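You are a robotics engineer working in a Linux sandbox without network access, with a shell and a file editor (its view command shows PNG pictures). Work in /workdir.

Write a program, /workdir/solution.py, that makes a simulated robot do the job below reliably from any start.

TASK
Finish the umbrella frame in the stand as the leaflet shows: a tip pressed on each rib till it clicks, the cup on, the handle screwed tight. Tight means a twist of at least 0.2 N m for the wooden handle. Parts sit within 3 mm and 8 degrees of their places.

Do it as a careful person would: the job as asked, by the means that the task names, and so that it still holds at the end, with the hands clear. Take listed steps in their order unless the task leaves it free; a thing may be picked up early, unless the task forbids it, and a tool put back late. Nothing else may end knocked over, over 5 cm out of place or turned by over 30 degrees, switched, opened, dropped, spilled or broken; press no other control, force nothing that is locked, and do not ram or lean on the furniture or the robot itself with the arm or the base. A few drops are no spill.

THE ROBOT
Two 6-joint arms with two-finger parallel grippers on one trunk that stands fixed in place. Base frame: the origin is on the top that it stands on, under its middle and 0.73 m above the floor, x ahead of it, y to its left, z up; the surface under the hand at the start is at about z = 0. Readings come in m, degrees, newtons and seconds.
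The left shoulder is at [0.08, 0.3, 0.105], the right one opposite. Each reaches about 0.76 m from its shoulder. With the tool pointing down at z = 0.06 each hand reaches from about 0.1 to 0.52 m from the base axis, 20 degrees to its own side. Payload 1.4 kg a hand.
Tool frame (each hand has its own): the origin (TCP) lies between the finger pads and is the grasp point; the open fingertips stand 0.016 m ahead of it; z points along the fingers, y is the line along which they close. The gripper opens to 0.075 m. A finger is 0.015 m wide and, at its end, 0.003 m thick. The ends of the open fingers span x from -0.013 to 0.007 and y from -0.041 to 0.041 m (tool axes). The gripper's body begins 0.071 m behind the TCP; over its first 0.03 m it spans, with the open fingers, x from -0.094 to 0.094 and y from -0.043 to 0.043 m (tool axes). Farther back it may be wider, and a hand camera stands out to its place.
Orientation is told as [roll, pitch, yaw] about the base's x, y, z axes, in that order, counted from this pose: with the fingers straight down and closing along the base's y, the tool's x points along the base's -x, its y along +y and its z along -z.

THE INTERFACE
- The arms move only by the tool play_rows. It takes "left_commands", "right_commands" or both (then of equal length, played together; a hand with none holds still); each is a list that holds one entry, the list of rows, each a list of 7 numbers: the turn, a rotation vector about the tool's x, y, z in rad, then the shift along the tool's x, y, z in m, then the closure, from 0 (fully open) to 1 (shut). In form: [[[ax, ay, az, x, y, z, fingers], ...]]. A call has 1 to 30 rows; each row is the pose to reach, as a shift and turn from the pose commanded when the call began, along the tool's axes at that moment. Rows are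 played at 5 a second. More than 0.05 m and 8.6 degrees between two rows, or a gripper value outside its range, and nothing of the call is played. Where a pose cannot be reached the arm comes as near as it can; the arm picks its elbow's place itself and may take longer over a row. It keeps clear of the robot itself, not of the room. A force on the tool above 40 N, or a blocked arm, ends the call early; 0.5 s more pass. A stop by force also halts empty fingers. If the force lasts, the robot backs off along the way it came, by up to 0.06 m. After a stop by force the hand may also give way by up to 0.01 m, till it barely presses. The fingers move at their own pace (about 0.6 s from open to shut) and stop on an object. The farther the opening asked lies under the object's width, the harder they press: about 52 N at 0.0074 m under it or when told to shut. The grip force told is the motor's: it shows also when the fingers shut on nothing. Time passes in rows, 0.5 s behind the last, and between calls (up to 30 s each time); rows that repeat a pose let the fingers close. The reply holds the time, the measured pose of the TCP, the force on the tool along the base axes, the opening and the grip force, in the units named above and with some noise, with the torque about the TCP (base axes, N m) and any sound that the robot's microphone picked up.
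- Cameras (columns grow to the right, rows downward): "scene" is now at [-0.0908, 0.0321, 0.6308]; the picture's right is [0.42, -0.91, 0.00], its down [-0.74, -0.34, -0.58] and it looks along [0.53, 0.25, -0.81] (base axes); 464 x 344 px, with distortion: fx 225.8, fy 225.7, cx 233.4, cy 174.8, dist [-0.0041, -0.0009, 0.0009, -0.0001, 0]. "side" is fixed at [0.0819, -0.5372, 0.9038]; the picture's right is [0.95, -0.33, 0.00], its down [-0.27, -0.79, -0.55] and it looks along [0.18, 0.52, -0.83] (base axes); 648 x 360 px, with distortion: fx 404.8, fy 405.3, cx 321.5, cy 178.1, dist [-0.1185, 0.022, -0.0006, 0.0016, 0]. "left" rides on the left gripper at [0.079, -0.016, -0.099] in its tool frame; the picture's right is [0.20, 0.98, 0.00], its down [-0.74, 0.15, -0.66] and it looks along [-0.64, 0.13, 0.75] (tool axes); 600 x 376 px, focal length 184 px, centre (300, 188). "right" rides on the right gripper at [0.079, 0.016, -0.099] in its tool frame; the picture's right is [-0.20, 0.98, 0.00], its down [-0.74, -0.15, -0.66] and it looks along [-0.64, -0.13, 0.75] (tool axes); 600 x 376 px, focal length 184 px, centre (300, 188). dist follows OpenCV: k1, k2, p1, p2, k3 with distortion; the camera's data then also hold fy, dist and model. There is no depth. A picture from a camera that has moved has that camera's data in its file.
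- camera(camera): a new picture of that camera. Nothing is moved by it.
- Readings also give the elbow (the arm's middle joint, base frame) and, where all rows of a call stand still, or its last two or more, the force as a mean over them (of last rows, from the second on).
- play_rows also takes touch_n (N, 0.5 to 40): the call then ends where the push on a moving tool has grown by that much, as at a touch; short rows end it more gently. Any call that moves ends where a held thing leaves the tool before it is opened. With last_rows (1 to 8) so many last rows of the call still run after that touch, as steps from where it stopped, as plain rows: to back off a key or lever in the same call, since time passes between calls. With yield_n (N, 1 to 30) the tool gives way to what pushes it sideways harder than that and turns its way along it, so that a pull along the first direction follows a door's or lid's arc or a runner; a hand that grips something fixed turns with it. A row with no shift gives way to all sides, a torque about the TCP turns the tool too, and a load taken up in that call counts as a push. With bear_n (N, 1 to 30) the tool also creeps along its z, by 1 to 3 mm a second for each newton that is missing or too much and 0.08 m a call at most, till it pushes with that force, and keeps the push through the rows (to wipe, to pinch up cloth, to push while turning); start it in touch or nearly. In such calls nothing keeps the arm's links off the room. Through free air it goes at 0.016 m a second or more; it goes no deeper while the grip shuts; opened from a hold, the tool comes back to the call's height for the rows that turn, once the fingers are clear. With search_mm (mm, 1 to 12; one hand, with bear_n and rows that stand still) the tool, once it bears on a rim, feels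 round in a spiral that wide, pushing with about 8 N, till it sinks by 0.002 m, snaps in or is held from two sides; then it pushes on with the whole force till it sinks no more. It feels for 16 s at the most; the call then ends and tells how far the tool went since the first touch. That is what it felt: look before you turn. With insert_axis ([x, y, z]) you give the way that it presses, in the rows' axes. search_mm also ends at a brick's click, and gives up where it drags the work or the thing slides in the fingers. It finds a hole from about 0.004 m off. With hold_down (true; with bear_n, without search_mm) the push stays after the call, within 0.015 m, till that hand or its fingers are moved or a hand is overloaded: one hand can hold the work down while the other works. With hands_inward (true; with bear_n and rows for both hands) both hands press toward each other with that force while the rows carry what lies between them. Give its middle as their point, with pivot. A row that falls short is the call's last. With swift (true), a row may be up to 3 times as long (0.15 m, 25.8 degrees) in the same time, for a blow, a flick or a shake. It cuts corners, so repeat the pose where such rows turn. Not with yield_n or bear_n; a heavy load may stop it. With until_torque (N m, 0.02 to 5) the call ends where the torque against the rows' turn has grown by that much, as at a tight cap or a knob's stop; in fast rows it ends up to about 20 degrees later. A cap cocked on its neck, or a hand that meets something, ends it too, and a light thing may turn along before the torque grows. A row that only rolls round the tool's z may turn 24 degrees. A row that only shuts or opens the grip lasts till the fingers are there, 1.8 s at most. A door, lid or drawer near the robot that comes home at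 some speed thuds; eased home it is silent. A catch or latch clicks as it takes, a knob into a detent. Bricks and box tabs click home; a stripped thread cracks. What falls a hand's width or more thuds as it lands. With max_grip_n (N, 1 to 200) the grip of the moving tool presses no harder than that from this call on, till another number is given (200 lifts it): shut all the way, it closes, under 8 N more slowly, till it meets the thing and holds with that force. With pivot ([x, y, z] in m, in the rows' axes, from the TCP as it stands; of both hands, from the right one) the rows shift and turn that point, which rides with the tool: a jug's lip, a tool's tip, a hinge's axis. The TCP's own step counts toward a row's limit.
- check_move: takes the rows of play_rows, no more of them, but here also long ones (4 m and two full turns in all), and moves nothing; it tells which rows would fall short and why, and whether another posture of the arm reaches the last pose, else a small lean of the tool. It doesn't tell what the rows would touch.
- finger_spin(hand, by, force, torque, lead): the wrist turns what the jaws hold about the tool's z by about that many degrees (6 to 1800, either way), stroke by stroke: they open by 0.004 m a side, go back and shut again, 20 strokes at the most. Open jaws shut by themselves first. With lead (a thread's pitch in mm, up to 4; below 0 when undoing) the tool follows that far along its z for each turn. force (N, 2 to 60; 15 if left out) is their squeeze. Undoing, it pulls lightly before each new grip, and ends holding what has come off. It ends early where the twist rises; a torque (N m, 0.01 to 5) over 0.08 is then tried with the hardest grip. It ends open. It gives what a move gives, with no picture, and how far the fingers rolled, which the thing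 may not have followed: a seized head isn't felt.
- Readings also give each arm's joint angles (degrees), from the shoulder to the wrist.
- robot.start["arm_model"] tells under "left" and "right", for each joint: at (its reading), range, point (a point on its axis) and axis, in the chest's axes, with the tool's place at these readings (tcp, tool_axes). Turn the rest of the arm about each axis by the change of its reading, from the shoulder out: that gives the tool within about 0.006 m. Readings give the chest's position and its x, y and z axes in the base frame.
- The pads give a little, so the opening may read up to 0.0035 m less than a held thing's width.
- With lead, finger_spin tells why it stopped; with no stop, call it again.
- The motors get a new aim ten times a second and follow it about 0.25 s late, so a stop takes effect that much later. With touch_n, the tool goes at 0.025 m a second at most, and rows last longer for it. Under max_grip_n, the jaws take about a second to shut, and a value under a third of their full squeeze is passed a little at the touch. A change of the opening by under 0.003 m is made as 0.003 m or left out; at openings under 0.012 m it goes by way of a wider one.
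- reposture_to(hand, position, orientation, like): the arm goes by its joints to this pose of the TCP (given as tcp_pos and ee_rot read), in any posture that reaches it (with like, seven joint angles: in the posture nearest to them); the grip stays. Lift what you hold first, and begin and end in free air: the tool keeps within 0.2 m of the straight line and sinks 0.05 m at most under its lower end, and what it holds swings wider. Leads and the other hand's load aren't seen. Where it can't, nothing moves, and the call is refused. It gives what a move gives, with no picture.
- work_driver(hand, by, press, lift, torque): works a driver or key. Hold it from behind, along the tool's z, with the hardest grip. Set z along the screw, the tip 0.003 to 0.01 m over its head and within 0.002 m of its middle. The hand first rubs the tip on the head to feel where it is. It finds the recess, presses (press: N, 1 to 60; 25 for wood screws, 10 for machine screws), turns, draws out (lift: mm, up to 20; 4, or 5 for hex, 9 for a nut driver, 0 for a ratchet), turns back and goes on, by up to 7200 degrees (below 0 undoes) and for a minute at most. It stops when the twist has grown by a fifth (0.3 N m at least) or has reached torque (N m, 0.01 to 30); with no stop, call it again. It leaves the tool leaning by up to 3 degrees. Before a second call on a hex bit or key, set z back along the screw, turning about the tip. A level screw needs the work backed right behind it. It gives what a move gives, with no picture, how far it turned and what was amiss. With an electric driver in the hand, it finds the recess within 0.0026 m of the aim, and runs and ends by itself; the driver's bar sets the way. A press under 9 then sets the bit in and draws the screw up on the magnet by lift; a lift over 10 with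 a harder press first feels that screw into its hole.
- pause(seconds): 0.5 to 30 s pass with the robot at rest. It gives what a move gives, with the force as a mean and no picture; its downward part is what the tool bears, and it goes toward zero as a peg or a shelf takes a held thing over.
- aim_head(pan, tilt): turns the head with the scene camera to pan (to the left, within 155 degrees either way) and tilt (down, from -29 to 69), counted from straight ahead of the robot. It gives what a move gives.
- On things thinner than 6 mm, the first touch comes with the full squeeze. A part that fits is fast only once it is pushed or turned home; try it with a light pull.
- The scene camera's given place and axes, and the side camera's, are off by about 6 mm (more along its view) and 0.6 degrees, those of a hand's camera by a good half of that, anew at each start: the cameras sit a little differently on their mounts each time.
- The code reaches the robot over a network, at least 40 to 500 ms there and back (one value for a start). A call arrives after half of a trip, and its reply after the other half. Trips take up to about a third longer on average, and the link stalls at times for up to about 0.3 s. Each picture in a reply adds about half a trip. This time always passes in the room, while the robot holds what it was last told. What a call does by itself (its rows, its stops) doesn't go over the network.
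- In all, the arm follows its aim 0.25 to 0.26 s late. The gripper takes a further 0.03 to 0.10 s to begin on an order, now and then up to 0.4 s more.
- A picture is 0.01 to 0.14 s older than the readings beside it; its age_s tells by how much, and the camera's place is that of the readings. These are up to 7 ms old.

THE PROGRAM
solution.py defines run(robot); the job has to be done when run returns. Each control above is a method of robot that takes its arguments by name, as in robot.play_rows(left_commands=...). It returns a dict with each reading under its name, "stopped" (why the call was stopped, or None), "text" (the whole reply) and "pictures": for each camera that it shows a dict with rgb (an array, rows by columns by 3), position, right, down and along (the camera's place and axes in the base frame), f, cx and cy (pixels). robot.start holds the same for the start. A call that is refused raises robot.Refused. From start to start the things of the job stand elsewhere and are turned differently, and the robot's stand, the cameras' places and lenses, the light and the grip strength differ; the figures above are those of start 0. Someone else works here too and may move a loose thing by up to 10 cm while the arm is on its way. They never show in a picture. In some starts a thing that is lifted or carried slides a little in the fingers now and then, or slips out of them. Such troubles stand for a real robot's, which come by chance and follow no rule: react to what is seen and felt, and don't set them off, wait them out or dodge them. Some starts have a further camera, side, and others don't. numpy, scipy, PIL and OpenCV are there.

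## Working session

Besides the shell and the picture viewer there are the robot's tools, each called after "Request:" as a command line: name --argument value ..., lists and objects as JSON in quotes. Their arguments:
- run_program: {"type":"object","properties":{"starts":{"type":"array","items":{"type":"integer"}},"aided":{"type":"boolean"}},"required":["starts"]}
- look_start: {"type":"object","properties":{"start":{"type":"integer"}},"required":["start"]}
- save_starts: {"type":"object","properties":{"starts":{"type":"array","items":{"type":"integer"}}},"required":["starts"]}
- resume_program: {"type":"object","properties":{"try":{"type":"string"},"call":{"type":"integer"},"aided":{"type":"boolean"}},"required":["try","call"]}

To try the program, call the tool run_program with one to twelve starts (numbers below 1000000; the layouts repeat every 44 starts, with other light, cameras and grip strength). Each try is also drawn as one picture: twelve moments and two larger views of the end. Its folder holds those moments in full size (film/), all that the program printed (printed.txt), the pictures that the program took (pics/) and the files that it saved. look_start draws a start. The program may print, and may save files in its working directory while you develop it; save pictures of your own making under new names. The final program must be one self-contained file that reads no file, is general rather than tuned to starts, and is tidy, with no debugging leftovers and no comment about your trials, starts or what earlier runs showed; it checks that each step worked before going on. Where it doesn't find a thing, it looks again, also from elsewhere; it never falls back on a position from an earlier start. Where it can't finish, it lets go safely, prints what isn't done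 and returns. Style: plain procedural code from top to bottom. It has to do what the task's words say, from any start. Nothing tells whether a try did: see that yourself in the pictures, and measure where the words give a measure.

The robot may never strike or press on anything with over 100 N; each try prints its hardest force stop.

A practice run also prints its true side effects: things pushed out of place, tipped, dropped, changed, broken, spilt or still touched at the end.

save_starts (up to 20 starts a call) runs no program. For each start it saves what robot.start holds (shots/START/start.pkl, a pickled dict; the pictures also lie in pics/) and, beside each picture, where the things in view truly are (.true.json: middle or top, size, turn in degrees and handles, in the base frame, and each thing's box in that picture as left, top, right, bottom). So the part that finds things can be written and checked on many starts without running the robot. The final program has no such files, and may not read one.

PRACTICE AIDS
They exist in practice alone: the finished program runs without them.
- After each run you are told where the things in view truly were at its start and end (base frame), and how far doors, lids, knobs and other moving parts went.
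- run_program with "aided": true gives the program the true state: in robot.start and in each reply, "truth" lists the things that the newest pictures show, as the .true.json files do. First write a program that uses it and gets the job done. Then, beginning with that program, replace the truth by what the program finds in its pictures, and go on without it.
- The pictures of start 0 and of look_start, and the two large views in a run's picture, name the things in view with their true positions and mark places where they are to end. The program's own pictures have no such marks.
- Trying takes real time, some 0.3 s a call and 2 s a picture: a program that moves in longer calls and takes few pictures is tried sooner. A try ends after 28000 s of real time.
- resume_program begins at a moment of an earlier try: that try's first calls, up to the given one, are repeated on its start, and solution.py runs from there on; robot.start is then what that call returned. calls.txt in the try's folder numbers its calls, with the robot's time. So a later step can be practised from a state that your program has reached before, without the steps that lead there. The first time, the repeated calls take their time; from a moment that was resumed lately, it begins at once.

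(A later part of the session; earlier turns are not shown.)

```bash
cd /workdir && cat src/30_move.py src/40_see.py
```

```text
# ---------------------------------------------------------------- moving

WIDEST = 0.075
PARKED = np.radians([-55, -38, 85, 60, 90, 0])
WIGGLE = np.radians([1.6, 2.4, 2.8, 2.8, 2.4, 2.4])


def rows_to(side, poses):
    p0, R0 = ARM[side]["command"]
    closure = min(1.0, max(0.0, 1 - ARM[side]["opening"] / WIDEST))
    return {side + "_commands": [[[*map(float, rotvec(R0.T @ R)), *map(float, R0.T @ (p - p0)), closure] for p, R in poses]]}


def take(reply):
    LINK["reply"] = reply
    LINK["heard"] += str(reply.get("heard", "")) + " "
    note("move", reply)  #dbg
    if reply.get("heard"): log("   HEARD", reply["heard"])  #dbg


def anchor(side, p, R):
    """Commands a pose in absolute terms, so that the commanded pose is known exactly."""
    turn = Rotation.from_matrix(R @ DOWN_POSE.T).as_euler("xyz", degrees=True)
    like = np.insert(np.degrees(ik(side, p, R)), 2, 0.0)
    try:
        reply = LINK["robot"].reposture_to(hand=side, position=[*map(float, p)], orientation=[*map(float, turn)], like=[*map(float, like)])
    except LINK["robot"].Refused:
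        log("   REFUSED anchor")  #dbg
        return
    ARM[side].update(command=(p, R), exact=not reply["stopped"])
    take(reply)


def play(side, poses, **options):
    """Plays the poses as rows; tells whether they all were played."""
    for i in range(0, len(poses), 30):
        batch = poses[i:i + 30]
        reply = LINK["robot"].play_rows(**rows_to(side, batch), **options)
        ARM[side]["command"] = batch[-1]
        take(reply)
        if reply["stopped"] or "out of reach" in reply["text"]:
            log("   STOP", reply["stopped"], [l for l in reply["text"].split("\n") if "reach" in l])  #dbg
            ARM[side]["command"] = read_pose(side)
            for arm in ARM.values():
                arm["exact"] = False
            if not reply["stopped"]:
                anchor(side, *read_pose(side))
            return False
    return True


def in_reach(side, poses):
    """Asks the robot whether it would play these poses."""
    poses = poses[::-math.ceil(len(poses) / 30)][::-1]
    try:
        reply = LINK["robot"].check_move(**rows_to(side, poses))
    except LINK["robot"].Refused:
        log("   REFUSED check")  #dbg
        return False
    note("check", reply)  #dbg
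    if "fall short" in reply["text"]: log("   CHECK", reply["text"])  #dbg
    return "fall short" not in reply["text"]


def joint_line(side, qa, qb, step=0.04, turn=8 * DEG):
    """Poses along a straight line in the joints, no farther apart than step and turn."""
    n = 1
    while True:
        poses = [fk(side, qa + (qb - qa) * k / n) for k in range(n + 1)]
        worst = max(max(norm(b[0] - a[0]) / step, norm(rotvec(a[1].T @ b[1])) / turn) for a, b in zip(poses, poses[1:]))
        if worst < 1:
            return poses[1:]
        n = max(n + 1, math.ceil(n * worst))


def through(side, points, **pace):
    """Poses from the present command through these joint values."""
    points = [commanded(side), *points]
    return [pose for qa, qb in zip(points, points[1:]) for pose in joint_line(side, qa, qb, **pace)]


def led(q, before):
    """The command that brings joints with friction from before to q."""
    return q + np.tanh((q - before) / 0.002) * FRICTION_LAG


def find_way(side, start, goal, room, refused):
    """Joint values to pass through on a short way that keeps clear of the room, or None."""
    arm = ARM[side]
    opening = max(arm["opening"], LINK["reply"][side + "_grip_width"])
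    ends = [(fk(side, q)[0], clearance(side, q, opening, room, arm["held"])) for q in (start, goal)]

    def free(q):
        p = fk(side, q)[0]
        need = min(0.022, *(0.8 * gap - 0.002 + 0.15 * norm(p - end) for end, gap in ends))
        return clearance(side, q, opening, room, arm["held"]) >= need

    def open_between(qa, qb):
        n = 2 + int(norm((qb - qa) * weights) / 0.012)
        return all(free(qa + (qb - qa) * t) for t in RANDOM.permutation(np.arange(1, n) / n))

    weights = np.array([0.45, 0.4, 0.35, 0.25, 0.18, 0.13])
    nodes, verdicts = [start, goal], {(0, 1): False} if refused else {}
    for spread in (0, 0.15, 0.3, 0.5, 0.7):
        if spread:
            for _ in range(40):
                q = start + (goal - start) * RANDOM.choice([0, 1, RANDOM.random()], p=[0.3, 0.3, 0.4])
                q = q + spread * (RANDOM.normal(size=6) * [0.8, 0.7, 0.7, 0.7, 0.7, 0.7] + [0, -0.7, -0.3, 0, 0, 0])
                if slack(q) > min(2 * DEG, slack(start), slack(goal)) and free(q):
                    nodes.append(q)
        cost = cdist(nodes * weights, nodes * weights) + 0.02
        for _ in range(60):
            for edge, is_open in verdicts.items():
                if not is_open:
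                    cost[edge] = cost[edge[::-1]] = 0
            length, before = dijkstra(cost, indices=0, return_predecessors=True)
            if not np.isfinite(length[1]):
                break
            way = [1]
            while way[0]:
                way.insert(0, before[way[0]])
            for edge in map(tuple, map(sorted, zip(way, way[1:]))):
                if edge not in verdicts:
                    verdicts[edge] = open_between(nodes[edge[0]], nodes[edge[1]])
                if not verdicts[edge]:
                    break
            else:
                return [nodes[i] for i in way[1:]]
    return None


def travel(side, goal, opening=None):
    """Takes the arm to these joint values by a way that keeps clear of everything; tells whether it arrived."""
    if opening is not None and opening != ARM[side]["opening"]:
        ARM[side]["opening"] = opening
    for attempt in range(4):
        start = joints_now(side)
        way = find_way(side, start, goal, obstacles(side), attempt > 0)
        if way is None:
            log("   NO WAY", side, np.degrees(goal))  #dbg
            return False
        points = [q for q in way[:-1] for _ in range(2)] + [led(goal, ([start] + way)[-2])] * 2
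        poses = through(side, points)
        if in_reach(side, poses):
            return play(side, poses)
    return False


def slide(side, p, R, step=0.012):
    """Takes the tool along a straight line."""
    p0, R0 = tool(side)
    turn = rotvec(R @ R0.T)
    n = math.ceil(max(norm(p - p0) / step, norm(turn) / (5 * DEG), 1))
    line = [joints_for(side, p0 + (p - p0) * k / n, rot(turn * k / n) @ R0) for k in range(n + 1)]
    if any(q is None for q in line):
        return False
    points = [led(q, before) for before, q in zip(line, line[1:])]
    return play(side, through(side, points + points[-1:]))


def settle(side, p, R, tolerance, tries=4):
    """Comes down on a pose again and again, each time aiming off by the last miss, as the joints stick."""
    goal = joints_for(side, p, R)
    lower = joints_for(side, p - UP * 0.005, R)
    if goal is None or lower is None:
        return False
    ways = np.where(np.abs(lower - goal) > 1e-4, np.sign(lower - goal), 1.0)
    aim = goal + ways * FRICTION_LAG
    for attempt in range(tries):
        back = aim - ways * WIGGLE
        if not play(side, through(side, [back, back, aim - 0.3 * ways * WIGGLE, aim, aim], step=0.02)):
            return False
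        miss = tool(side)[0] - p
        log("      settle", mm(miss))  #dbg
        if norm(miss[:2]) < tolerance and abs(miss[2]) < 0.002:
            break
        aim = aim + (goal - joints_now(side)) * (0.7 if attempt else 1.0)
    return True


def creep(side, shift, step=0.003):
    """Goes on by a small shift, keeping the lead that the command has over the joints."""
    p, R = tool(side)
    n = math.ceil(norm(shift) / step)
    line = [joints_for(side, p + shift * k / n, R) for k in range(n + 1)]
    if any(q is None for q in line):
        return False
    points = [commanded(side) + q - line[0] for q in line[1:]]
    return play(side, through(side, points + points[-1:]))


def bearing(side, q, point, force, torque=0.0):
    """The command under which soft joints at q push down at a point of the tool and twist about the vertical."""
    return q + jacobian(side, q + ARM[side]["cal"][:6], point).T @ np.array([0, 0, -force, 0, 0, torque]) / STIFFNESS


def grip(side, opening, **options):
    """Opens or shuts the fingers where they are; tells how wide they end."""
    ARM[side]["opening"] = opening
    play(side, [ARM[side]["command"]] * 3, **options)
    return LINK["reply"][side + "_grip_width"]


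def park(side):
    """Takes an arm out to its own side, high above the table."""
    if norm(PARKED - joints_now(side)) > 0.1 and not travel(side, PARKED, None if ARM[side]["held"] else WIDEST):
        return False
    if not ARM[side]["exact"]:
        anchor(side, *fk(side, PARKED))
    return True


# ---------------------------------------------------------------- pictures and edges

STEPS = np.arange(-10, 10.01, 0.5)
# Straight edges of the open left hand in its tool frame, from one end to the other.
FINGER_EDGES = np.array([
    [7.4, -39.5, 10.7, 7.5, -43.5, -10.9], [7.1, -44.9, -16.0, 7.2, -60.4, -52.7], [7.4, -61.3, -55.0, 7.6, -61.5, -61.0],
    [4.8, -60.7, -62.8, -38.0, -61.0, -62.6], [-14.8, -37.5, 7.6, -68.7, -42.0, -40.5], [7.2, 39.9, 9.5, 7.5, 43.6, -13.3],
    [7.5, 45.1, -18.1, 7.1, 57.2, -45.7], [6.1, 60.3, -51.7, 6.5, 60.0, -68.0], [-23.7, 40.1, 1.1, -60.8, 45.3, -27.5],
    [-5.1, -28.6, -68.6, -5.7, -0.6, -68.5], [5.4, 5.8, -63.3, 5.9, 14.8, -63.5], [3.2, 60.4, -69.9, -17.4, 57.7, -69.6]]) / 1000


def make_view(picture):
    """A picture with its camera: place p, axes R, focal lengths f and centre c."""
    u, _, vt = np.linalg.svd(np.array([picture["right"], picture["down"], picture["along"]], float).T)
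    return dict(rgb=cv2.GaussianBlur(np.asarray(picture["rgb"], np.float32), (0, 0), 0.6),
                p=np.array(picture["position"], float), R=u @ vt, f=np.array([picture["f"], picture.get("fy", picture["f"])], float),
                c=np.array([picture["cx"] - 0.5, picture["cy"] - 0.5]), dist=np.array(picture.get("dist", np.zeros(5)), float))


def project(view, points):
    X = (np.asarray(points, float) - view["p"]) @ view["R"]
    n = X[..., :2] / np.maximum(X[..., 2:], 1e-3)
    if view["dist"].any():
        k1, k2, p1, p2, k3 = view["dist"]
        x, y = n[..., 0], n[..., 1]
        r2 = np.minimum(x * x + y * y, 2.5)
        g = 1 + r2 * (k1 + r2 * (k2 + r2 * k3))
        n = np.stack([x * g + 2 * p1 * x * y + p2 * (r2 + 2 * x * x), y * g + p1 * (r2 + 2 * y * y) + 2 * p2 * x * y], -1)
    return n * view["f"] + view["c"]


def ray(view, uv):
    n = (np.asarray(uv, float).reshape(-1, 2) - view["c"]) / view["f"]
    if view["dist"].any():
        n = cv2.undistortPoints(n[:, None], np.eye(3), view["dist"])[:, 0]
    d = np.c_[n, np.ones(len(n))] @ view["R"].T
    return (d / np.linalg.norm(d, axis=1, keepdims=True)).reshape(np.shape(uv)[:-1] + (3,))


def on_level(view, uv, z):
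    d = ray(view, uv)
    return view["p"] + d * ((z - view["p"][2]) / np.minimum(d[..., 2:], -1e-3))


def sample(image, uv):
    flat = np.clip(uv, -1e4, 1e4).astype(np.float32).reshape(-1, 2)
    rows = np.pad(flat, ((0, -len(flat) % 256), (0, 0))).reshape(-1, 256, 2)
    values = cv2.remap(image, rows, None, cv2.INTER_LINEAR, borderMode=cv2.BORDER_REPLICATE)
    return values.reshape((-1,) + image.shape[2:])[:len(flat)].reshape(np.shape(uv)[:-1] + image.shape[2:])


def inside(view, uv, margin=3):
    h, w = view["rgb"].shape[:2]
    return (uv[..., 0] > margin) & (uv[..., 0] < w - 1 - margin) & (uv[..., 1] > margin) & (uv[..., 1] < h - 1 - margin)


def moved(view, shift, turn=np.zeros(3)):
    return dict(view, p=view["p"] + shift, R=rot(turn) @ view["R"])


def normals(view, sites):
    """Where sites (point, tangent, half width) lie in the picture, and their normals there."""
    uv = project(view, sites[:, :3])
    t = project(view, sites[:, :3] + sites[:, 3:6] * 1e-4) - uv
    t /= np.linalg.norm(t, axis=1, keepdims=True) + 1e-12
    return uv, np.c_[-t[:, 1], t[:, 0]]


def measure(view, sites, sigma):
    """Finds the edge, or for a site with a width the dark line, next to each site: pixels, normals and weights."""
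    uv, n = normals(view, sites)
    along = np.c_[n[:, 1], -n[:, 0]][:, None] * 0.7
    grid = uv[:, None] + STEPS[None, :, None] * n[:, None]
    profile = sum(sample(view["rgb"], grid + k * along) for k in (-1, 0, 1)) / 3
    response = np.zeros(profile.shape[:2])
    response[:, 1:-1] = np.sqrt(((profile[:, 2:] - profile[:, :-2]) ** 2).mean(2))
    for i in np.nonzero(sites[:, 6])[0]:
        w = int(np.clip(round(2 * sites[i, 6] * view["f"][0] / norm(sites[i, :3] - view["p"]) + 2), 3, 8))
        grey = profile[i].mean(1)
        left, right = grey[:-2 * w] - grey[w:-w], grey[2 * w:] - grey[w:-w]
        response[i] = np.pad(0.3 * (np.maximum(np.minimum(left, right), 0) + np.maximum((left + right) / 2, 0)), w)
    peak = np.pad((response[:, 1:-1] >= response[:, 2:]) & (response[:, 1:-1] > response[:, :-2]), ((0, 0), (1, 1)))
    strength = response / (response + 6)
    score = peak * strength * np.exp(-0.5 * (STEPS / sigma) ** 2)
    i, k = np.arange(len(sites)), np.clip(score.argmax(1), 1, len(STEPS) - 2)
    a, b, c = response[i, k - 1], response[i, k], response[i, k + 1]
    offset = STEPS[k] + 0.25 * np.clip((a - c) / np.minimum(a - 2 * b + c, -1e-6), -1, 1)
    return uv + offset[:, None] * n, n, strength[i, k] ** 2 * (score[i, k] > 0.01) * inside(view, uv)


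def edge_directions(view):
    gx, gy = (cv2.Sobel(view["rgb"], cv2.CV_32F, *order, ksize=3) / 8 for order in ((1, 0), (0, 1)))
    doubled = np.dstack([(gx * gx - gy * gy).mean(2), (2 * gx * gy).mean(2)])
    return cv2.GaussianBlur(doubled / ((gx * gx + gy * gy).mean(2) + 16)[..., None], (0, 0), 1.2)


def best_shift(view, directions, sites, reach):
    """The shift in pixels under which the sites best meet edges of their direction, and how well."""
    uv, n = normals(view, sites)
    seen = inside(view, uv, 0)
    padded = cv2.copyMakeBorder(directions, reach, reach, reach, reach, cv2.BORDER_CONSTANT)
    score = np.zeros((2 * reach + 1, 2 * reach + 1))
    for (u, v), (nx, ny) in zip(np.round(uv[seen]).astype(int), n[seen]):
        score += padded[v:v + 2 * reach + 1, u:u + 2 * reach + 1] @ np.array([nx * nx - ny * ny, 2 * nx * ny])
    v, u = np.unravel_index(score.argmax(), score.shape)
    return np.array([u - reach, v - reach], float), score.max() / max(seen.sum(), 60)


def gradients(view, points, n):
    """How many pixels each point moves along its normal for a shift of a metre."""
    X = (points - view["p"]) @ view["R"]
    return np.c_[n, -(n * X[:, :2]).sum(1) / X[:, 2]] * view["f"][0] / X[:, 2:] @ view["R"].T


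def fit_view(view, prior, sites_from, doubt, sigmas):
    """Moves a camera till known edges meet the picture's; doubt is how far the prior's place and axes may be off."""
    info = np.diag(np.repeat(doubt, 3) ** -2.0)
    for sigma in sigmas:
        sites = sites_from(view["p"])
        points = sites[:, :3]
        found, n, w = measure(view, sites, sigma)
        for _ in range(4):
            miss = ((found - project(view, points)) * n).sum(1)
            g = gradients(view, points, n)
            J = np.c_[-g, np.cross(g, points - view["p"])]
            weight = w / (1 + (miss / (0.35 * sigma)) ** 2) / 0.6 ** 2
            back = np.r_[prior["p"] - view["p"], rotvec(prior["R"] @ view["R"].T)]
            view = moved(view, *np.linalg.solve(J.T * weight @ J + info, J.T @ (weight * miss) + info @ back).reshape(2, 3))
    return view, float((w * np.exp(-(miss / 0.5) ** 2)).sum() / max(inside(view, project(view, points)).sum(), 60))


def line_sites(a, b, n, half_width=0.0):
    return np.array([np.r_[a + t * (b - a), unit(b - a), half_width] for t in np.linspace(0, 1, n)])


def stand_sites(eye):
    """The stand's edges as an eye sees them; the eye and the sites count from the middle of its foot."""
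    a = np.radians(np.arange(2.5, 360, 5))
    circle = np.c_[np.cos(a), np.sin(a), 0 * a, -np.sin(a), np.cos(a), 0 * a, 0 * a]
    toward = circle[:, :3] @ eye
    sites = [circle[shown] * [r, r, 1, 1, 1, 1, 1] + [0, 0, z, 0, 0, 0, 0] for r, z, shown in (
        (RING_OUT, RING_TOP, (toward < RING_OUT) | (toward > RING_OUT + 0.02)), (RING_OUT, RING_BOTTOM, toward > RING_OUT),
        (RING_IN, RING_TOP, (toward > RING_IN) | (toward < RING_IN - 0.02)), (RING_IN, RING_BOTTOM, toward < RING_IN - 0.02),
        (FOOT_R, FOOT_H, toward < FOOT_R), (FOOT_R, 0.0, toward > FOOT_R))]
    for k in range(8):
        foot = RIB_CIRCLE * heading(k * math.pi / 4)
        bare = SHAPES["tip"]["seat"] if k in WORLD["tipped"] else RIB_TOP
        sites.append(line_sites(foot + UP * (RING_TOP + 0.003), foot + UP * (bare - 0.003), 4 if k in WORLD["tipped"] else 7, RIB_R))
    posts = [(POST_CIRCLE * heading((k + 0.25) * math.pi / 2), POST_R, 0.025, RING_BOTTOM - 0.01, 10) for k in range(4)]
    for foot, r, low, high, n in posts + [(0 * UP, SHAFT_R, 0.17, 0.182, 3)] * (not WORLD["on stud"]):
        across = unit(np.cross(UP, eye - foot)) * r
        sites += [line_sites(foot + s * across + UP * low, foot + s * across + UP * high, n) for s in (-1, 1)]
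    sites = np.vstack(sites)
    hidden = np.zeros(len(sites), bool)
    for z in (RING_TOP, RING_BOTTOM):
        t = (z - eye[2]) / (sites[:, 2] - eye[2] + 1e-9)
        r = np.hypot(*(eye[:2] + t[:, None] * (sites[:, :2] - eye[:2])).T)
        hidden |= (t > 0) & (t < 0.93) & (r > RING_IN - 0.002) & (r < RING_OUT + 0.002)
    return sites[~hidden]


def fit_to_stand(view, stand, doubt):
    """The view with its camera placed by the stand's edges, and how well they fit."""
    view = moved(view, -stand)
    sites, directions, aim = stand_sites(view["p"]), edge_directions(view), UP * 0.15 - view["p"]
    reach = int(view["f"][0] * 2.2 * math.hypot(doubt[1], doubt[0] / norm(aim))) + 3
    guesses = []
    for nearer, roll in itertools.product((-1.2, 0, 1.2), (-1.4, 0, 1.4) if doubt[1] > 0.02 else (0,)):
        guess = moved(view, unit(aim) * nearer * doubt[0], unit(aim) * roll * doubt[1])
        shift, score = best_shift(guess, directions, sites, reach)
        uv = project(guess, UP * 0.15)
        guesses.append((score, moved(guess, 0, np.cross(ray(guess, uv + shift), ray(guess, uv)))))
    guesses.sort(key=lambda g: -g[0])
    view, score = max((fit_view(g, view, stand_sites, doubt, (3, 2, 2, 1.5, 1, 1)) for _, g in guesses[:3]), key=lambda f: f[1])
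    return moved(view, stand), score


def fit_to_fingers(view, side):
    """Places a hand's camera, given in the tool frame, by the edges of the open fingers."""
    sites = np.vstack([line_sites(a, b, 8) for a, b in FINGER_EDGES.reshape(-1, 2, 3) * [1, SIGN[side], 1]])
    directions, n = cv2.GaussianBlur(edge_directions(view), (0, 0), 2.0), normals(view, sites)[1]
    shifts = np.array(list(itertools.product(np.arange(-0.014, 0.0141, 0.0014), repeat=3)))
    met = sample(directions, project(view, sites[:, :3] - shifts[:, None]))
    scores = (met * np.c_[n[:, 0] ** 2 - n[:, 1] ** 2, 2 * n[:, 0] * n[:, 1]]).sum((1, 2))
    fits = [fit_view(moved(view, shifts[i]), view, lambda eye: sites, (0.004, 0.006), (4, 3, 2, 1.5, 1)) for i in np.argsort(-scores)[:3]]
    return max(fits, key=lambda f: f[1])


def outline(eye, part):
    """Sites on the outline of a turned body."""
    shape, base, axis = SHAPES[part["kind"]], part["base"], part["axis"]
    across = unit(np.cross(axis, eye - middle_of(part)))
    front = np.cross(across, axis)
    sites = [line_sites(base + h0 * axis + s * r0 * across, base + h1 * axis + s * r1 * across, n)
             for h0, r0, h1, r1, n in shape["walls"] for s in (-1, 1)]
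    arcs = []
    for h, r, facing in shape["rims"]:
        centre = base + h * axis
        halves = (1,) if facing * (eye - centre) @ axis < 0 else (-1, 1) if r > 0.01 else (-1,)
        arcs += [(centre, r, across, s * front, np.linspace(0.35, math.pi - 0.35, 7 if r < 0.01 else 13)) for s in halves]
    if shape["ball"]:
        centre = point_of(part, shape["ball"][0])
        arcs.append((centre, shape["ball"][1], np.cross(unit(eye - centre), across), across, np.linspace(-2.1, 2.1, 17)))
    for centre, r, u, v, angles in arcs:
        c, s = np.cos(angles)[:, None], np.sin(angles)[:, None]
        sites.append(np.c_[centre + r * (c * u + s * v), c * v - s * u, 0 * c])
    return np.vstack(sites)


def fit_part(views, part, doubt, sigmas, hidden):
    """Fits a part's place and axis to its outline; doubt is how far its grip point (x, y, z) and axis may be off."""
    about = SHAPES[part["kind"]]["grip"][0]
    point0, axis0 = point, axis = point_of(part, about), part["axis"]
    info = np.diag(np.array([*doubt, doubt[3], doubt[3]]) ** -2.0)
    for sigma in sigmas:
        found, turn = [], np.eye(3)
        for view in views:
            sites = outline(view["p"], dict(part, base=point - about * axis, axis=axis))
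            sites = sites[~hidden(view, sites[:, :3])]
            if len(sites):
                found.append((view, sites[:, :3] - point, *measure(view, sites, sigma)))
        for _ in range(4):
            H, b, scores = info + 1e8 * np.outer(*[np.r_[0, 0, 0, axis]] * 2), info @ np.r_[point0 - point, np.cross(axis, axis0)], []
            for view, arms, pixels, n, w in found:
                arms = arms @ turn.T
                miss = ((pixels - project(view, point + arms)) * n).sum(1)
                g = gradients(view, point + arms, n)
                J = np.c_[g, np.cross(arms, g)]
                weight = w / (1 + (miss / (0.4 * sigma)) ** 2) / 0.5 ** 2
                H, b = H + J.T * weight @ J, b + J.T @ (weight * miss)
                scores.append(float((w * np.exp(-(miss / 0.6) ** 2)).sum() / max(len(w), 20)))
            step = np.linalg.solve(H, b)
            point, turn, axis = point + step[:3], rot(step[3:]) @ turn, rot(step[3:]) @ axis
    return dict(part, base=point - about * axis, axis=axis), scores
```

```bash
cd /workdir && cat src/45_look.py src/50_begin.py src/55_find.py
```

```text
# ---------------------------------------------------------------- taking pictures

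def picture_from(camera):
    """A new view, with the arms as they stood for it."""
    reply = LINK["robot"].camera(camera=camera)
    note("picture " + camera, reply)  #dbg
    view = make_view(reply["pictures"][camera])
    view["arms"] = np.vstack([arm_balls(s, joints_now(s), LINK["reply"][s + "_grip_width"], ARM[s]["held"]) for s in SIGN])
    view["n"] = len(DBG["log"]) - 1; DBG["log"][-1]["arms"] = view["arms"]  #dbg
    return view


def find_mount(side):
    """Measures where a hand's camera sits, against its own fingers."""
    view, (p, R) = picture_from(side), read_pose(side)
    nominal = dict(view, p=R.T @ (view["p"] - p), R=R.T @ view["R"])
    fitted, score = fit_to_fingers(nominal, side)
    log("mount", side, mm(fitted["p"]), round(score, 2))  #dbg
    if ARM[side]["mount"] is None or score > ARM[side]["mount"][2]:
        ARM[side]["mount"] = (fitted["p"], fitted["R"], score)
    return score > 0.42


def place_view(view, side, q):
    p, R = true_pose(side, q)
    view.update(p=p + R @ ARM[side]["mount"][0], R=R @ ARM[side]["mount"][1], side=side, q=q, tool=(p, R))
    DBG["log"][view["n"]].update(view=(view["p"], view["R"]), tool=(p, R), q=q)  #dbg
    return view


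def look(side):
    """A picture from a hand, placed by the arm's joints."""
    return place_view(picture_from(side), side, joints_now(side))


def look_at_stand(side):
    """A picture from a hand, placed by the stand in it; None where the stand isn't made out."""
    view, known = look(side), len(ARM[side]["seen"])
    fitted, score = fit_to_stand(view, WORLD["stand"], (0.012, 0.06) if known == 0 else (0.005, 0.025) if known < 4 else (0.003, 0.012))
    R = fitted["R"] @ ARM[side]["mount"][1].T
    fitted["tool"] = (fitted["p"] - R @ ARM[side]["mount"][0], R)
    log("locate", side, round(score, 2), mm(fitted["tool"][0] - view["tool"][0]), np.round(np.degrees(rotvec(fitted["R"] @ view["R"].T)), 1))  #dbg
    DBG["log"][view["n"]].update(view=(fitted["p"], fitted["R"]), tool=fitted["tool"], score=score)  #dbg
    return fitted if score > 0.22 else None


# ---------------------------------------------------------------- getting ready

def begin(robot):
    LINK.update(robot=robot, reply=robot.start, heard="")
    WORLD.update({"tipped": set(), "on stud": [], "parts": [], "boards": [], "doubt": np.array([0.012, 0.012, 0.002])})
    for side in SIGN:
        ARM[side] = dict(command=read_pose(side), opening=WIDEST, cal=np.zeros(12), seen=[], held=None, exact=False,
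                         mount=None, first=ik(side, *read_pose(side)))
    note("start", robot.start)  #dbg


def raise_arm(side):
    """Draws a hand back and up from the table, measures its camera against the wall, and parks it."""
    spot = np.array([0.28, SIGN[side] * BASE_Y, 0.0])
    play(side, through(side, [ik(side, spot + UP * 0.2, tool_axes(0, 30 * DEG))]))
    for lean, height in ((50, 0.33), (70, 0.38), (35, 0.28)):
        q = ik(side, spot + UP * height, tool_axes(0, lean * DEG))
        play(side, through(side, [q, q]))
        if find_mount(side):
            break
    play(side, through(side, [PARKED, PARKED]))
    anchor(side, *fk(side, PARKED))


def find_stand(view):
    """Where the stand is, going by one picture, and how well its edges fit there."""
    directions, guesses = edge_directions(view), []
    for x, y in itertools.product(np.arange(0.15, 0.56, 0.08), np.arange(-0.28, 0.29, 0.08)):
        spot = np.array([x, y, 0.0])
        local = moved(view, -spot)
        shift, score = best_shift(local, directions, stand_sites(local["p"]), int(view["f"][0] * 0.05 / norm(local["p"])) + 2)
        guesses.append((score, spot + on_level(local, project(local, UP * 0.1) + shift, 0.1) * [1, 1, 0]))
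    guesses.sort(key=lambda g: -g[0])
    fitted, score, spot = max(((*fit_to_stand(view, spot, (0.012, 0.012)), spot) for _, spot in guesses[:3]), key=lambda f: f[1])
    return on_level(view, project(fitted, spot + UP * 0.08), 0.08) * [1, 1, 0], score


def learn_from(view):
    ARM[view["side"]]["seen"].append((view["q"], *view["tool"]))
    calibrate(view["side"])


def calibrate_arm(side):
    """Looks at the stand from several poses and fits the arm's offsets to them; returns the views."""
    views, outward = [], yaw_of(WORLD["stand"] - arm_base(side))
    for turn, lean, back, height in ((0, 35, 0.08, 0.26), (35, 35, 0.07, 0.25), (0, 25, 0.03, 0.245), (-35, 35, 0.07, 0.25),
                                     (0, 50, 0.12, 0.22), (20, 45, 0.05, 0.29), (-20, 45, 0.05, 0.29), (0, 40, 0.11, 0.28)):
        yaw = outward + turn * DEG
        q = joints_for(side, WORLD["stand"] - back * heading(yaw) + UP * height, tool_axes(yaw, lean * DEG))
        if len(views) < 5 and slack(q) > 0 and travel(side, q):
            view = look_at_stand(side)
            if view:
                learn_from(view)
                views.append(view)
    log("cal", side, np.round(np.degrees(ARM[side]["cal"][:6]), 1), mm(ARM[side]["cal"][6:]))  #dbg
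    return views


def recentre(views):
    """Corrects the stand's place by what both arms say of it, and places the views anew."""
    shift = -np.mean([start_error(side, ARM[side]["cal"]) for side in SIGN], 0) * [1, 1, 0]
    WORLD.update(stand=WORLD["stand"] + shift, doubt=np.full(3, 0.002))
    for side, arm in ARM.items():
        arm["seen"] = [(q, p + shift, R) for q, p, R in arm["seen"]]
        calibrate(side)
    log("recentre", mm(shift), mm(WORLD["stand"]))  #dbg
    return [dict(moved(view, shift), arms=view["arms"] + np.r_[shift, 0]) for view in views]


# ---------------------------------------------------------------- finding things

COUNT = {"tip": 8, "cup": 1, "handle": 1}
LYING = [math.cos(rise) * heading(yaw) + math.sin(rise) * UP for rise in np.radians([0, -22, 22]) for yaw in np.arange(20) * math.pi / 10]
STANDING = [UP] + [math.cos(0.42) * UP + math.sin(0.42) * heading(yaw) for yaw in np.arange(8) * math.pi / 4]


def ramp(x, low, high):
    return np.clip((x - low) / (high - low), 0, 1)


def level_grid(low, high, step, z=0.0):
    x, y = np.meshgrid(np.arange(low[0], high[0], step), np.arange(low[1], high[1], step), indexing="ij")
    return np.dstack([x, y, np.full(x.shape, z)])


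def visible(view, points):
    """Which points are in the picture and not behind an arm, the frame or the leaflet."""
    eye, flat = view["p"], points.reshape(-1, 3)
    ring = [(*(RIB_CIRCLE * heading(a) + UP * 0.154), 0.008) for a in np.arange(40) * math.pi / 20]
    shaft = [(0, 0, z, 0.014) for z in np.arange(0.03, 0.15, 0.02)]
    balls = np.vstack([view["arms"], np.array(ring + shaft) + np.r_[WORLD["stand"], 0], frame_balls()])
    balls = balls[np.linalg.norm(balls[:, :3] - eye, axis=1) > balls[:, 3] + 0.03].astype(np.float32)
    shown = inside(view, project(view, flat)) & ((flat - eye) @ view["R"][:, 2] > 0.02)
    sight, centres = (flat[shown] - eye).astype(np.float32), balls[:, :3] - eye.astype(np.float32)
    far = np.linalg.norm(sight, axis=1, keepdims=True)
    along = sight / far @ centres.T
    hidden = ((along > np.sqrt((centres ** 2).sum(1) - balls[:, 3] ** 2)) & (along < far)).any(1)
    if "leaflet" in WORLD:
        planes = leaflet_solid()[:5]
        toward, outside = sight @ planes[:, :3].T, planes[:, :3] @ eye - planes[:, 3] - 0.004
        t = -outside / (toward + 1e-9)
        hidden |= np.where(toward < 0, t, 0).max(1) < np.where(toward > 0, t, 1).min(1).clip(max=1)
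    shown[shown] = ~hidden
    return shown.reshape(points.shape[:-1])


def colours(view):
    """How much each pixel looks like each thing, going by its colour against the table's."""
    if "colours" not in view:
        grid = level_grid((0.0, -0.45), (0.6, 0.55), 0.012)
        logs = np.log(view["rgb"] + 6)
        below = np.vstack([sample(logs, project(view, grid[visible(view, grid)])), np.log([[135, 149, 130]] * 20)])
        green = 2 * below[:, 1] - below[:, 0] - below[:, 2]
        logs = logs - np.median(below[np.abs(green - np.percentile(green, 75)) < 0.04], 0).astype(np.float32)
        red, blue, light = logs[..., 0] - logs[..., 1], logs[..., 2] - logs[..., 1], logs[..., 1]
        view["colours"] = dict(
            table=ramp(np.hypot(red, blue), 0.1, 0.05), board=ramp(np.hypot(red - 0.33, blue + 0.23), 0.19, 0.11),
            cup=ramp(np.hypot(red - 0.09, blue - 0.105), 0.09, 0.05) * ramp(light, -0.65, -0.35),
            tip=ramp(red + 0.6 * blue, 0.33, 0.62),
            handle=ramp(red, 0.12, 0.2) * ramp(red, 0.75, 0.55) * ramp(light, -0.1, -0.35) * ramp(red + 1.3 * blue, 0.04, 0.13))
    return view["colours"]


def seen_as(view, kind, points):
    return sample(colours(view)[kind], project(view, points))


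def find_wall(view):
    """How far ahead the table ends."""
    grid = level_grid(WORLD["stand"][:2] + 0.1, WORLD["stand"][:2] + (0.6, 0.35), 0.005)
    shown = visible(view, grid)
    table = ((seen_as(view, "table", grid) - 0.4) * shown).sum(1)
    return float(grid[np.cumsum(table).argmax(), 0, 0])


def find_leaflet(views, near, reach, step):
    """The leaflet's front left corner and the way it leans, and how well its lower edges show there."""
    corners = level_grid(near[:2] - reach, near[:2] + reach, step).reshape(-1, 1, 3)
    best = (-1.0, None)
    for yaw in np.radians(np.arange(-16, 16.1, 1)):
        along, rising = heading(yaw - math.pi / 2), heading(yaw) * math.sin(LEAFLET_LEAN) + UP * math.cos(LEAFLET_LEAN)
        edges = [(along * s, rising) for s in np.linspace(0.01, LEAFLET_WIDTH - 0.01, 14)]
        edges += [(along * s + rising * h, along * way) for h in (0.01, 0.03, 0.05) for s, way in ((0, 1), (LEAFLET_WIDTH, -1))]
        points, inward = np.array(edges).transpose(1, 0, 2)
        score = np.mean([sum(seen_as(view, "table", corners + points - d * inward) - seen_as(view, "table", corners + points + d * inward)
                             for d in (0.004, 0.01)).mean(1) for view in views], 0) / 2
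        best = max(best, (float(score.max()), (corners[score.argmax(), 0], float(yaw))), key=lambda b: b[0])
    return best[1], best[0]


def find_boards(views, low, high, step, boards):
    """Fits the boards, each within so many degrees of its yaw, to the wood that the views show."""
    grid = level_grid(low, high, step)
    wood, weight = np.zeros(grid.shape[:2], np.float32), np.full(grid.shape[:2], 0.3, np.float32)
    for view in views:
        shown = visible(view, grid[::2, ::2] + UP * 0.006).repeat(2, 0).repeat(2, 1)[:grid.shape[0], :grid.shape[1]]
        footprint = np.minimum(*(seen_as(view, "board", grid + UP * z) for z in (0.001, BOARD_TOP)))
        table = np.maximum(*(seen_as(view, "table", grid + UP * z) for z in (0.001, BOARD_TOP)))
        wood, weight = wood + shown * (footprint - table), weight + shown
    wood, found = (wood / weight).astype(np.float32), []
    for size, yaws in boards:
        half = int((math.hypot(*size) / 2 + 0.012) / step)
        around, best = level_grid((-half, -half), (half + 0.5, half + 0.5), 1)[..., :2] * step, (-1.0, None)
        for yaw in yaws:
            out = (np.abs(around @ rz(yaw)[:2, :2]) - np.array(size) / 2).max(2)
            kernel = (np.clip(-out / step, -0.5, 0.5) * np.where(out > 0, out < 0.012, 0.25 + 0.75 * (out > -0.012))).astype(np.float32)
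            score = cv2.filter2D(wood, -1, kernel / np.abs(kernel).sum(), borderType=cv2.BORDER_CONSTANT)
            centre = grid.reshape(-1, 3)[score.argmax()]
            best = max(best, (float(score.max()), dict(centre=centre, yaw=float(yaw), size=size)), key=lambda b: b[0])
        found.append(dict(best[1], score=best[0]))
        wood[(np.abs((grid - best[1]["centre"]) @ rz(best[1]["yaw"]))[..., :2] < np.array(size) / 2).all(2)] = 0
    return found


def skin_balls(kind, axis):
    """Balls about a part's middle that fill what shows in its own colour; the cup's wall mirrors the table."""
    if kind != "cup":
        return part_balls(kind, -axis * SHAPES[kind]["height"] / 2, axis)
    return np.array([(*(turn_onto(UP, axis) @ (0.0135 * heading(a) + UP * 0.0075)), 0.0055) for a in np.arange(12) * math.pi / 6])


def resting(kind, axis, middles):
    """The height of a part's middle where it rests with this axis on what is under it."""
    if kind == "cup":
        points = np.array([turn_onto(UP, axis) @ (0.019 * heading(a) - UP * 0.008) for a in np.arange(8) * math.pi / 4])
    else:
        shape, across = SHAPES[kind], unit(axis * axis[2] - UP)
        ends = [(h, r) for h, r, _ in shape["rims"]]
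        points = np.array([(h - shape["height"] / 2) * axis + r * across for h, r in ends] + [b[:3] - UP * b[3] for b in skin_balls(kind, axis)[1:-1]]
                          + [(shape["ball"][0] - shape["height"] / 2) * axis - UP * shape["ball"][1]])
    return (support_under(middles[:, None] + points) - points[:, 2]).max(1)


def match_part(views, images, kind, seed):
    """The poses near a seed in which a resting part's silhouette best covers its colour, the best first."""
    shape = SHAPES[kind]
    step = 0.0012 if kind == "tip" else 0.0022
    half, reach = int(shape["height"] * 0.5 / step + 8), 11
    half += 6 * (kind == "cup")
    middles = level_grid(seed[:2] - reach * step, seed[:2] + reach * step, step).reshape(-1, 3)
    axes = STANDING if kind == "cup" else [UP] + LYING[:None if support_under(seed + 0.04 * np.array(LYING[:20])).any() else 20]
    placed = [middles + np.outer(resting(kind, axis, middles), UP) for axis in axes]
    scores, weight = np.zeros((len(axes), len(middles))), 0.05
    for view, image in zip(views, images):
        u = unit(np.cross(seed - view["p"], view["R"][:, 1]))
        frame = np.array([u, unit(np.cross(seed - view["p"], u))])
        size = half + 3 * reach
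        plane = level_grid((-size, -size), (size + 0.5, size + 0.5), 1)[..., :2] * step
        shown = visible(view, (seed + plane @ frame)[::3, ::3]).repeat(3, 0).repeat(3, 1)[:2 * size + 1, :2 * size + 1]
        share = shown[size - half:size + half, size - half:size + half].mean()
        if share < 0.3:
            continue
        patch = sample(image, project(view, seed + plane @ frame))
        inner, trust = plane[3 * reach:-3 * reach, 3 * reach:-3 * reach], min(1.0, 0.25 / norm(seed - view["p"]))
        weight += trust * share
        for i, axis in enumerate(axes):
            balls = skin_balls(kind, axis)
            out = (np.linalg.norm(inner[:, :, None] - balls[:, :3] @ frame.T, axis=3) - balls[:, 3]).min(2)
            within, rim = ramp(out, step / 2, -step / 2), ramp(out, -step / 2, step / 2) * (out < 3.5 * step)
            response = cv2.filter2D(patch * shown, -1, within / within.sum()) - cv2.filter2D(patch, -1, rim / rim.sum())
            scores[i] += trust * sample(response, ((placed[i] - seed) @ frame.T / step + size)[:, ::-1])
    poses = []
    for axis, points, score in zip(axes, placed, scores / weight):
        score = score - 0.3 * np.abs(points[:, 2] - points[:, 2].min()) - 0.04 * (0.1 < abs(axis[2]) < 0.95)
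        poses.append(dict(kind=kind, base=points[score.argmax()] - axis * shape["height"] / 2, axis=axis, score=float(score.max())))
    return sorted(poses, key=lambda pose: -pose["score"])


def find_parts(views, kind, low, high, most):
    """The parts of one kind that the views show within a rectangle of the table, each as a list of likely poses."""
    images = [colours(view)[kind].copy() for view in views]
    step, size = (0.003, 0.003) if kind == "tip" else (0.005, 0.008)
    grid = level_grid(low, high, step)
    grid[..., 2] = support_under(grid) + {"tip": 0.006, "cup": 0.016, "handle": 0.015}[kind]
    pixels = [project(view, grid) for view in views]
    shown = [visible(view, grid[::2, ::2]).repeat(2, 0).repeat(2, 1)[:grid.shape[0], :grid.shape[1]] for view in views]
    untried, found = (grid[..., 0] < WORLD["wall"] - 0.02), []
    for _ in range(most + 4):
        evidence = sum(s * sample(image, uv) for s, image, uv in zip(shown, images, pixels)) / (sum(shown) + 0.2)
        evidence = cv2.GaussianBlur(evidence.astype(np.float32), (0, 0), size / step) * untried
        if evidence.max() < 0.12:
            break
        seed = grid.reshape(-1, 3)[evidence.argmax()]
        poses = match_part(views, images, kind, seed)
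        untried &= np.linalg.norm(grid - seed, axis=2) > 2.5 * size
        if poses[0]["score"] > {"tip": 0.14, "cup": 0.25, "handle": 0.25}[kind]:
            found.append(poses)
            for view, image in zip(views, images):
                for ball in skin_balls(kind, poses[0]["axis"]) + np.r_[middle_of(poses[0]), 0]:
                    radius = (ball[3] + 0.003) * view["f"][0] / max((ball[:3] - view["p"]) @ view["R"][:, 2], 0.03)
                    cv2.circle(image, tuple(np.clip(project(view, ball[:3]), -1e4, 1e4).round().astype(int)), int(radius + 1.5), 0, -1)
    return sorted(found, key=lambda poses: -poses[0]["score"])[:most]


def refine(views, poses):
    """The best of a part's likely poses once their outlines are fitted to close views."""
    tried = [poses[0]] + [next((p for p in poses if p["axis"] @ poses[0]["axis"] < -0.8), poses[1])]
    fits = [fit_part(views, pose, (0.005, 0.005, 0.004, 0.25), (4, 3, 2, 1.5, 1, 1), lambda view, points: ~visible(view, points)) for pose in tried]
    log("      refine", poses[0]["kind"], [(round(p["score"], 2), np.round(s, 2)) for p, s in fits])  #dbg
    part, scores = max(fits, key=lambda fit: np.mean(fit[1] or [0]) + fit[0]["score"])
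    return dict(part, fit=float(np.mean(scores or [0])))
```

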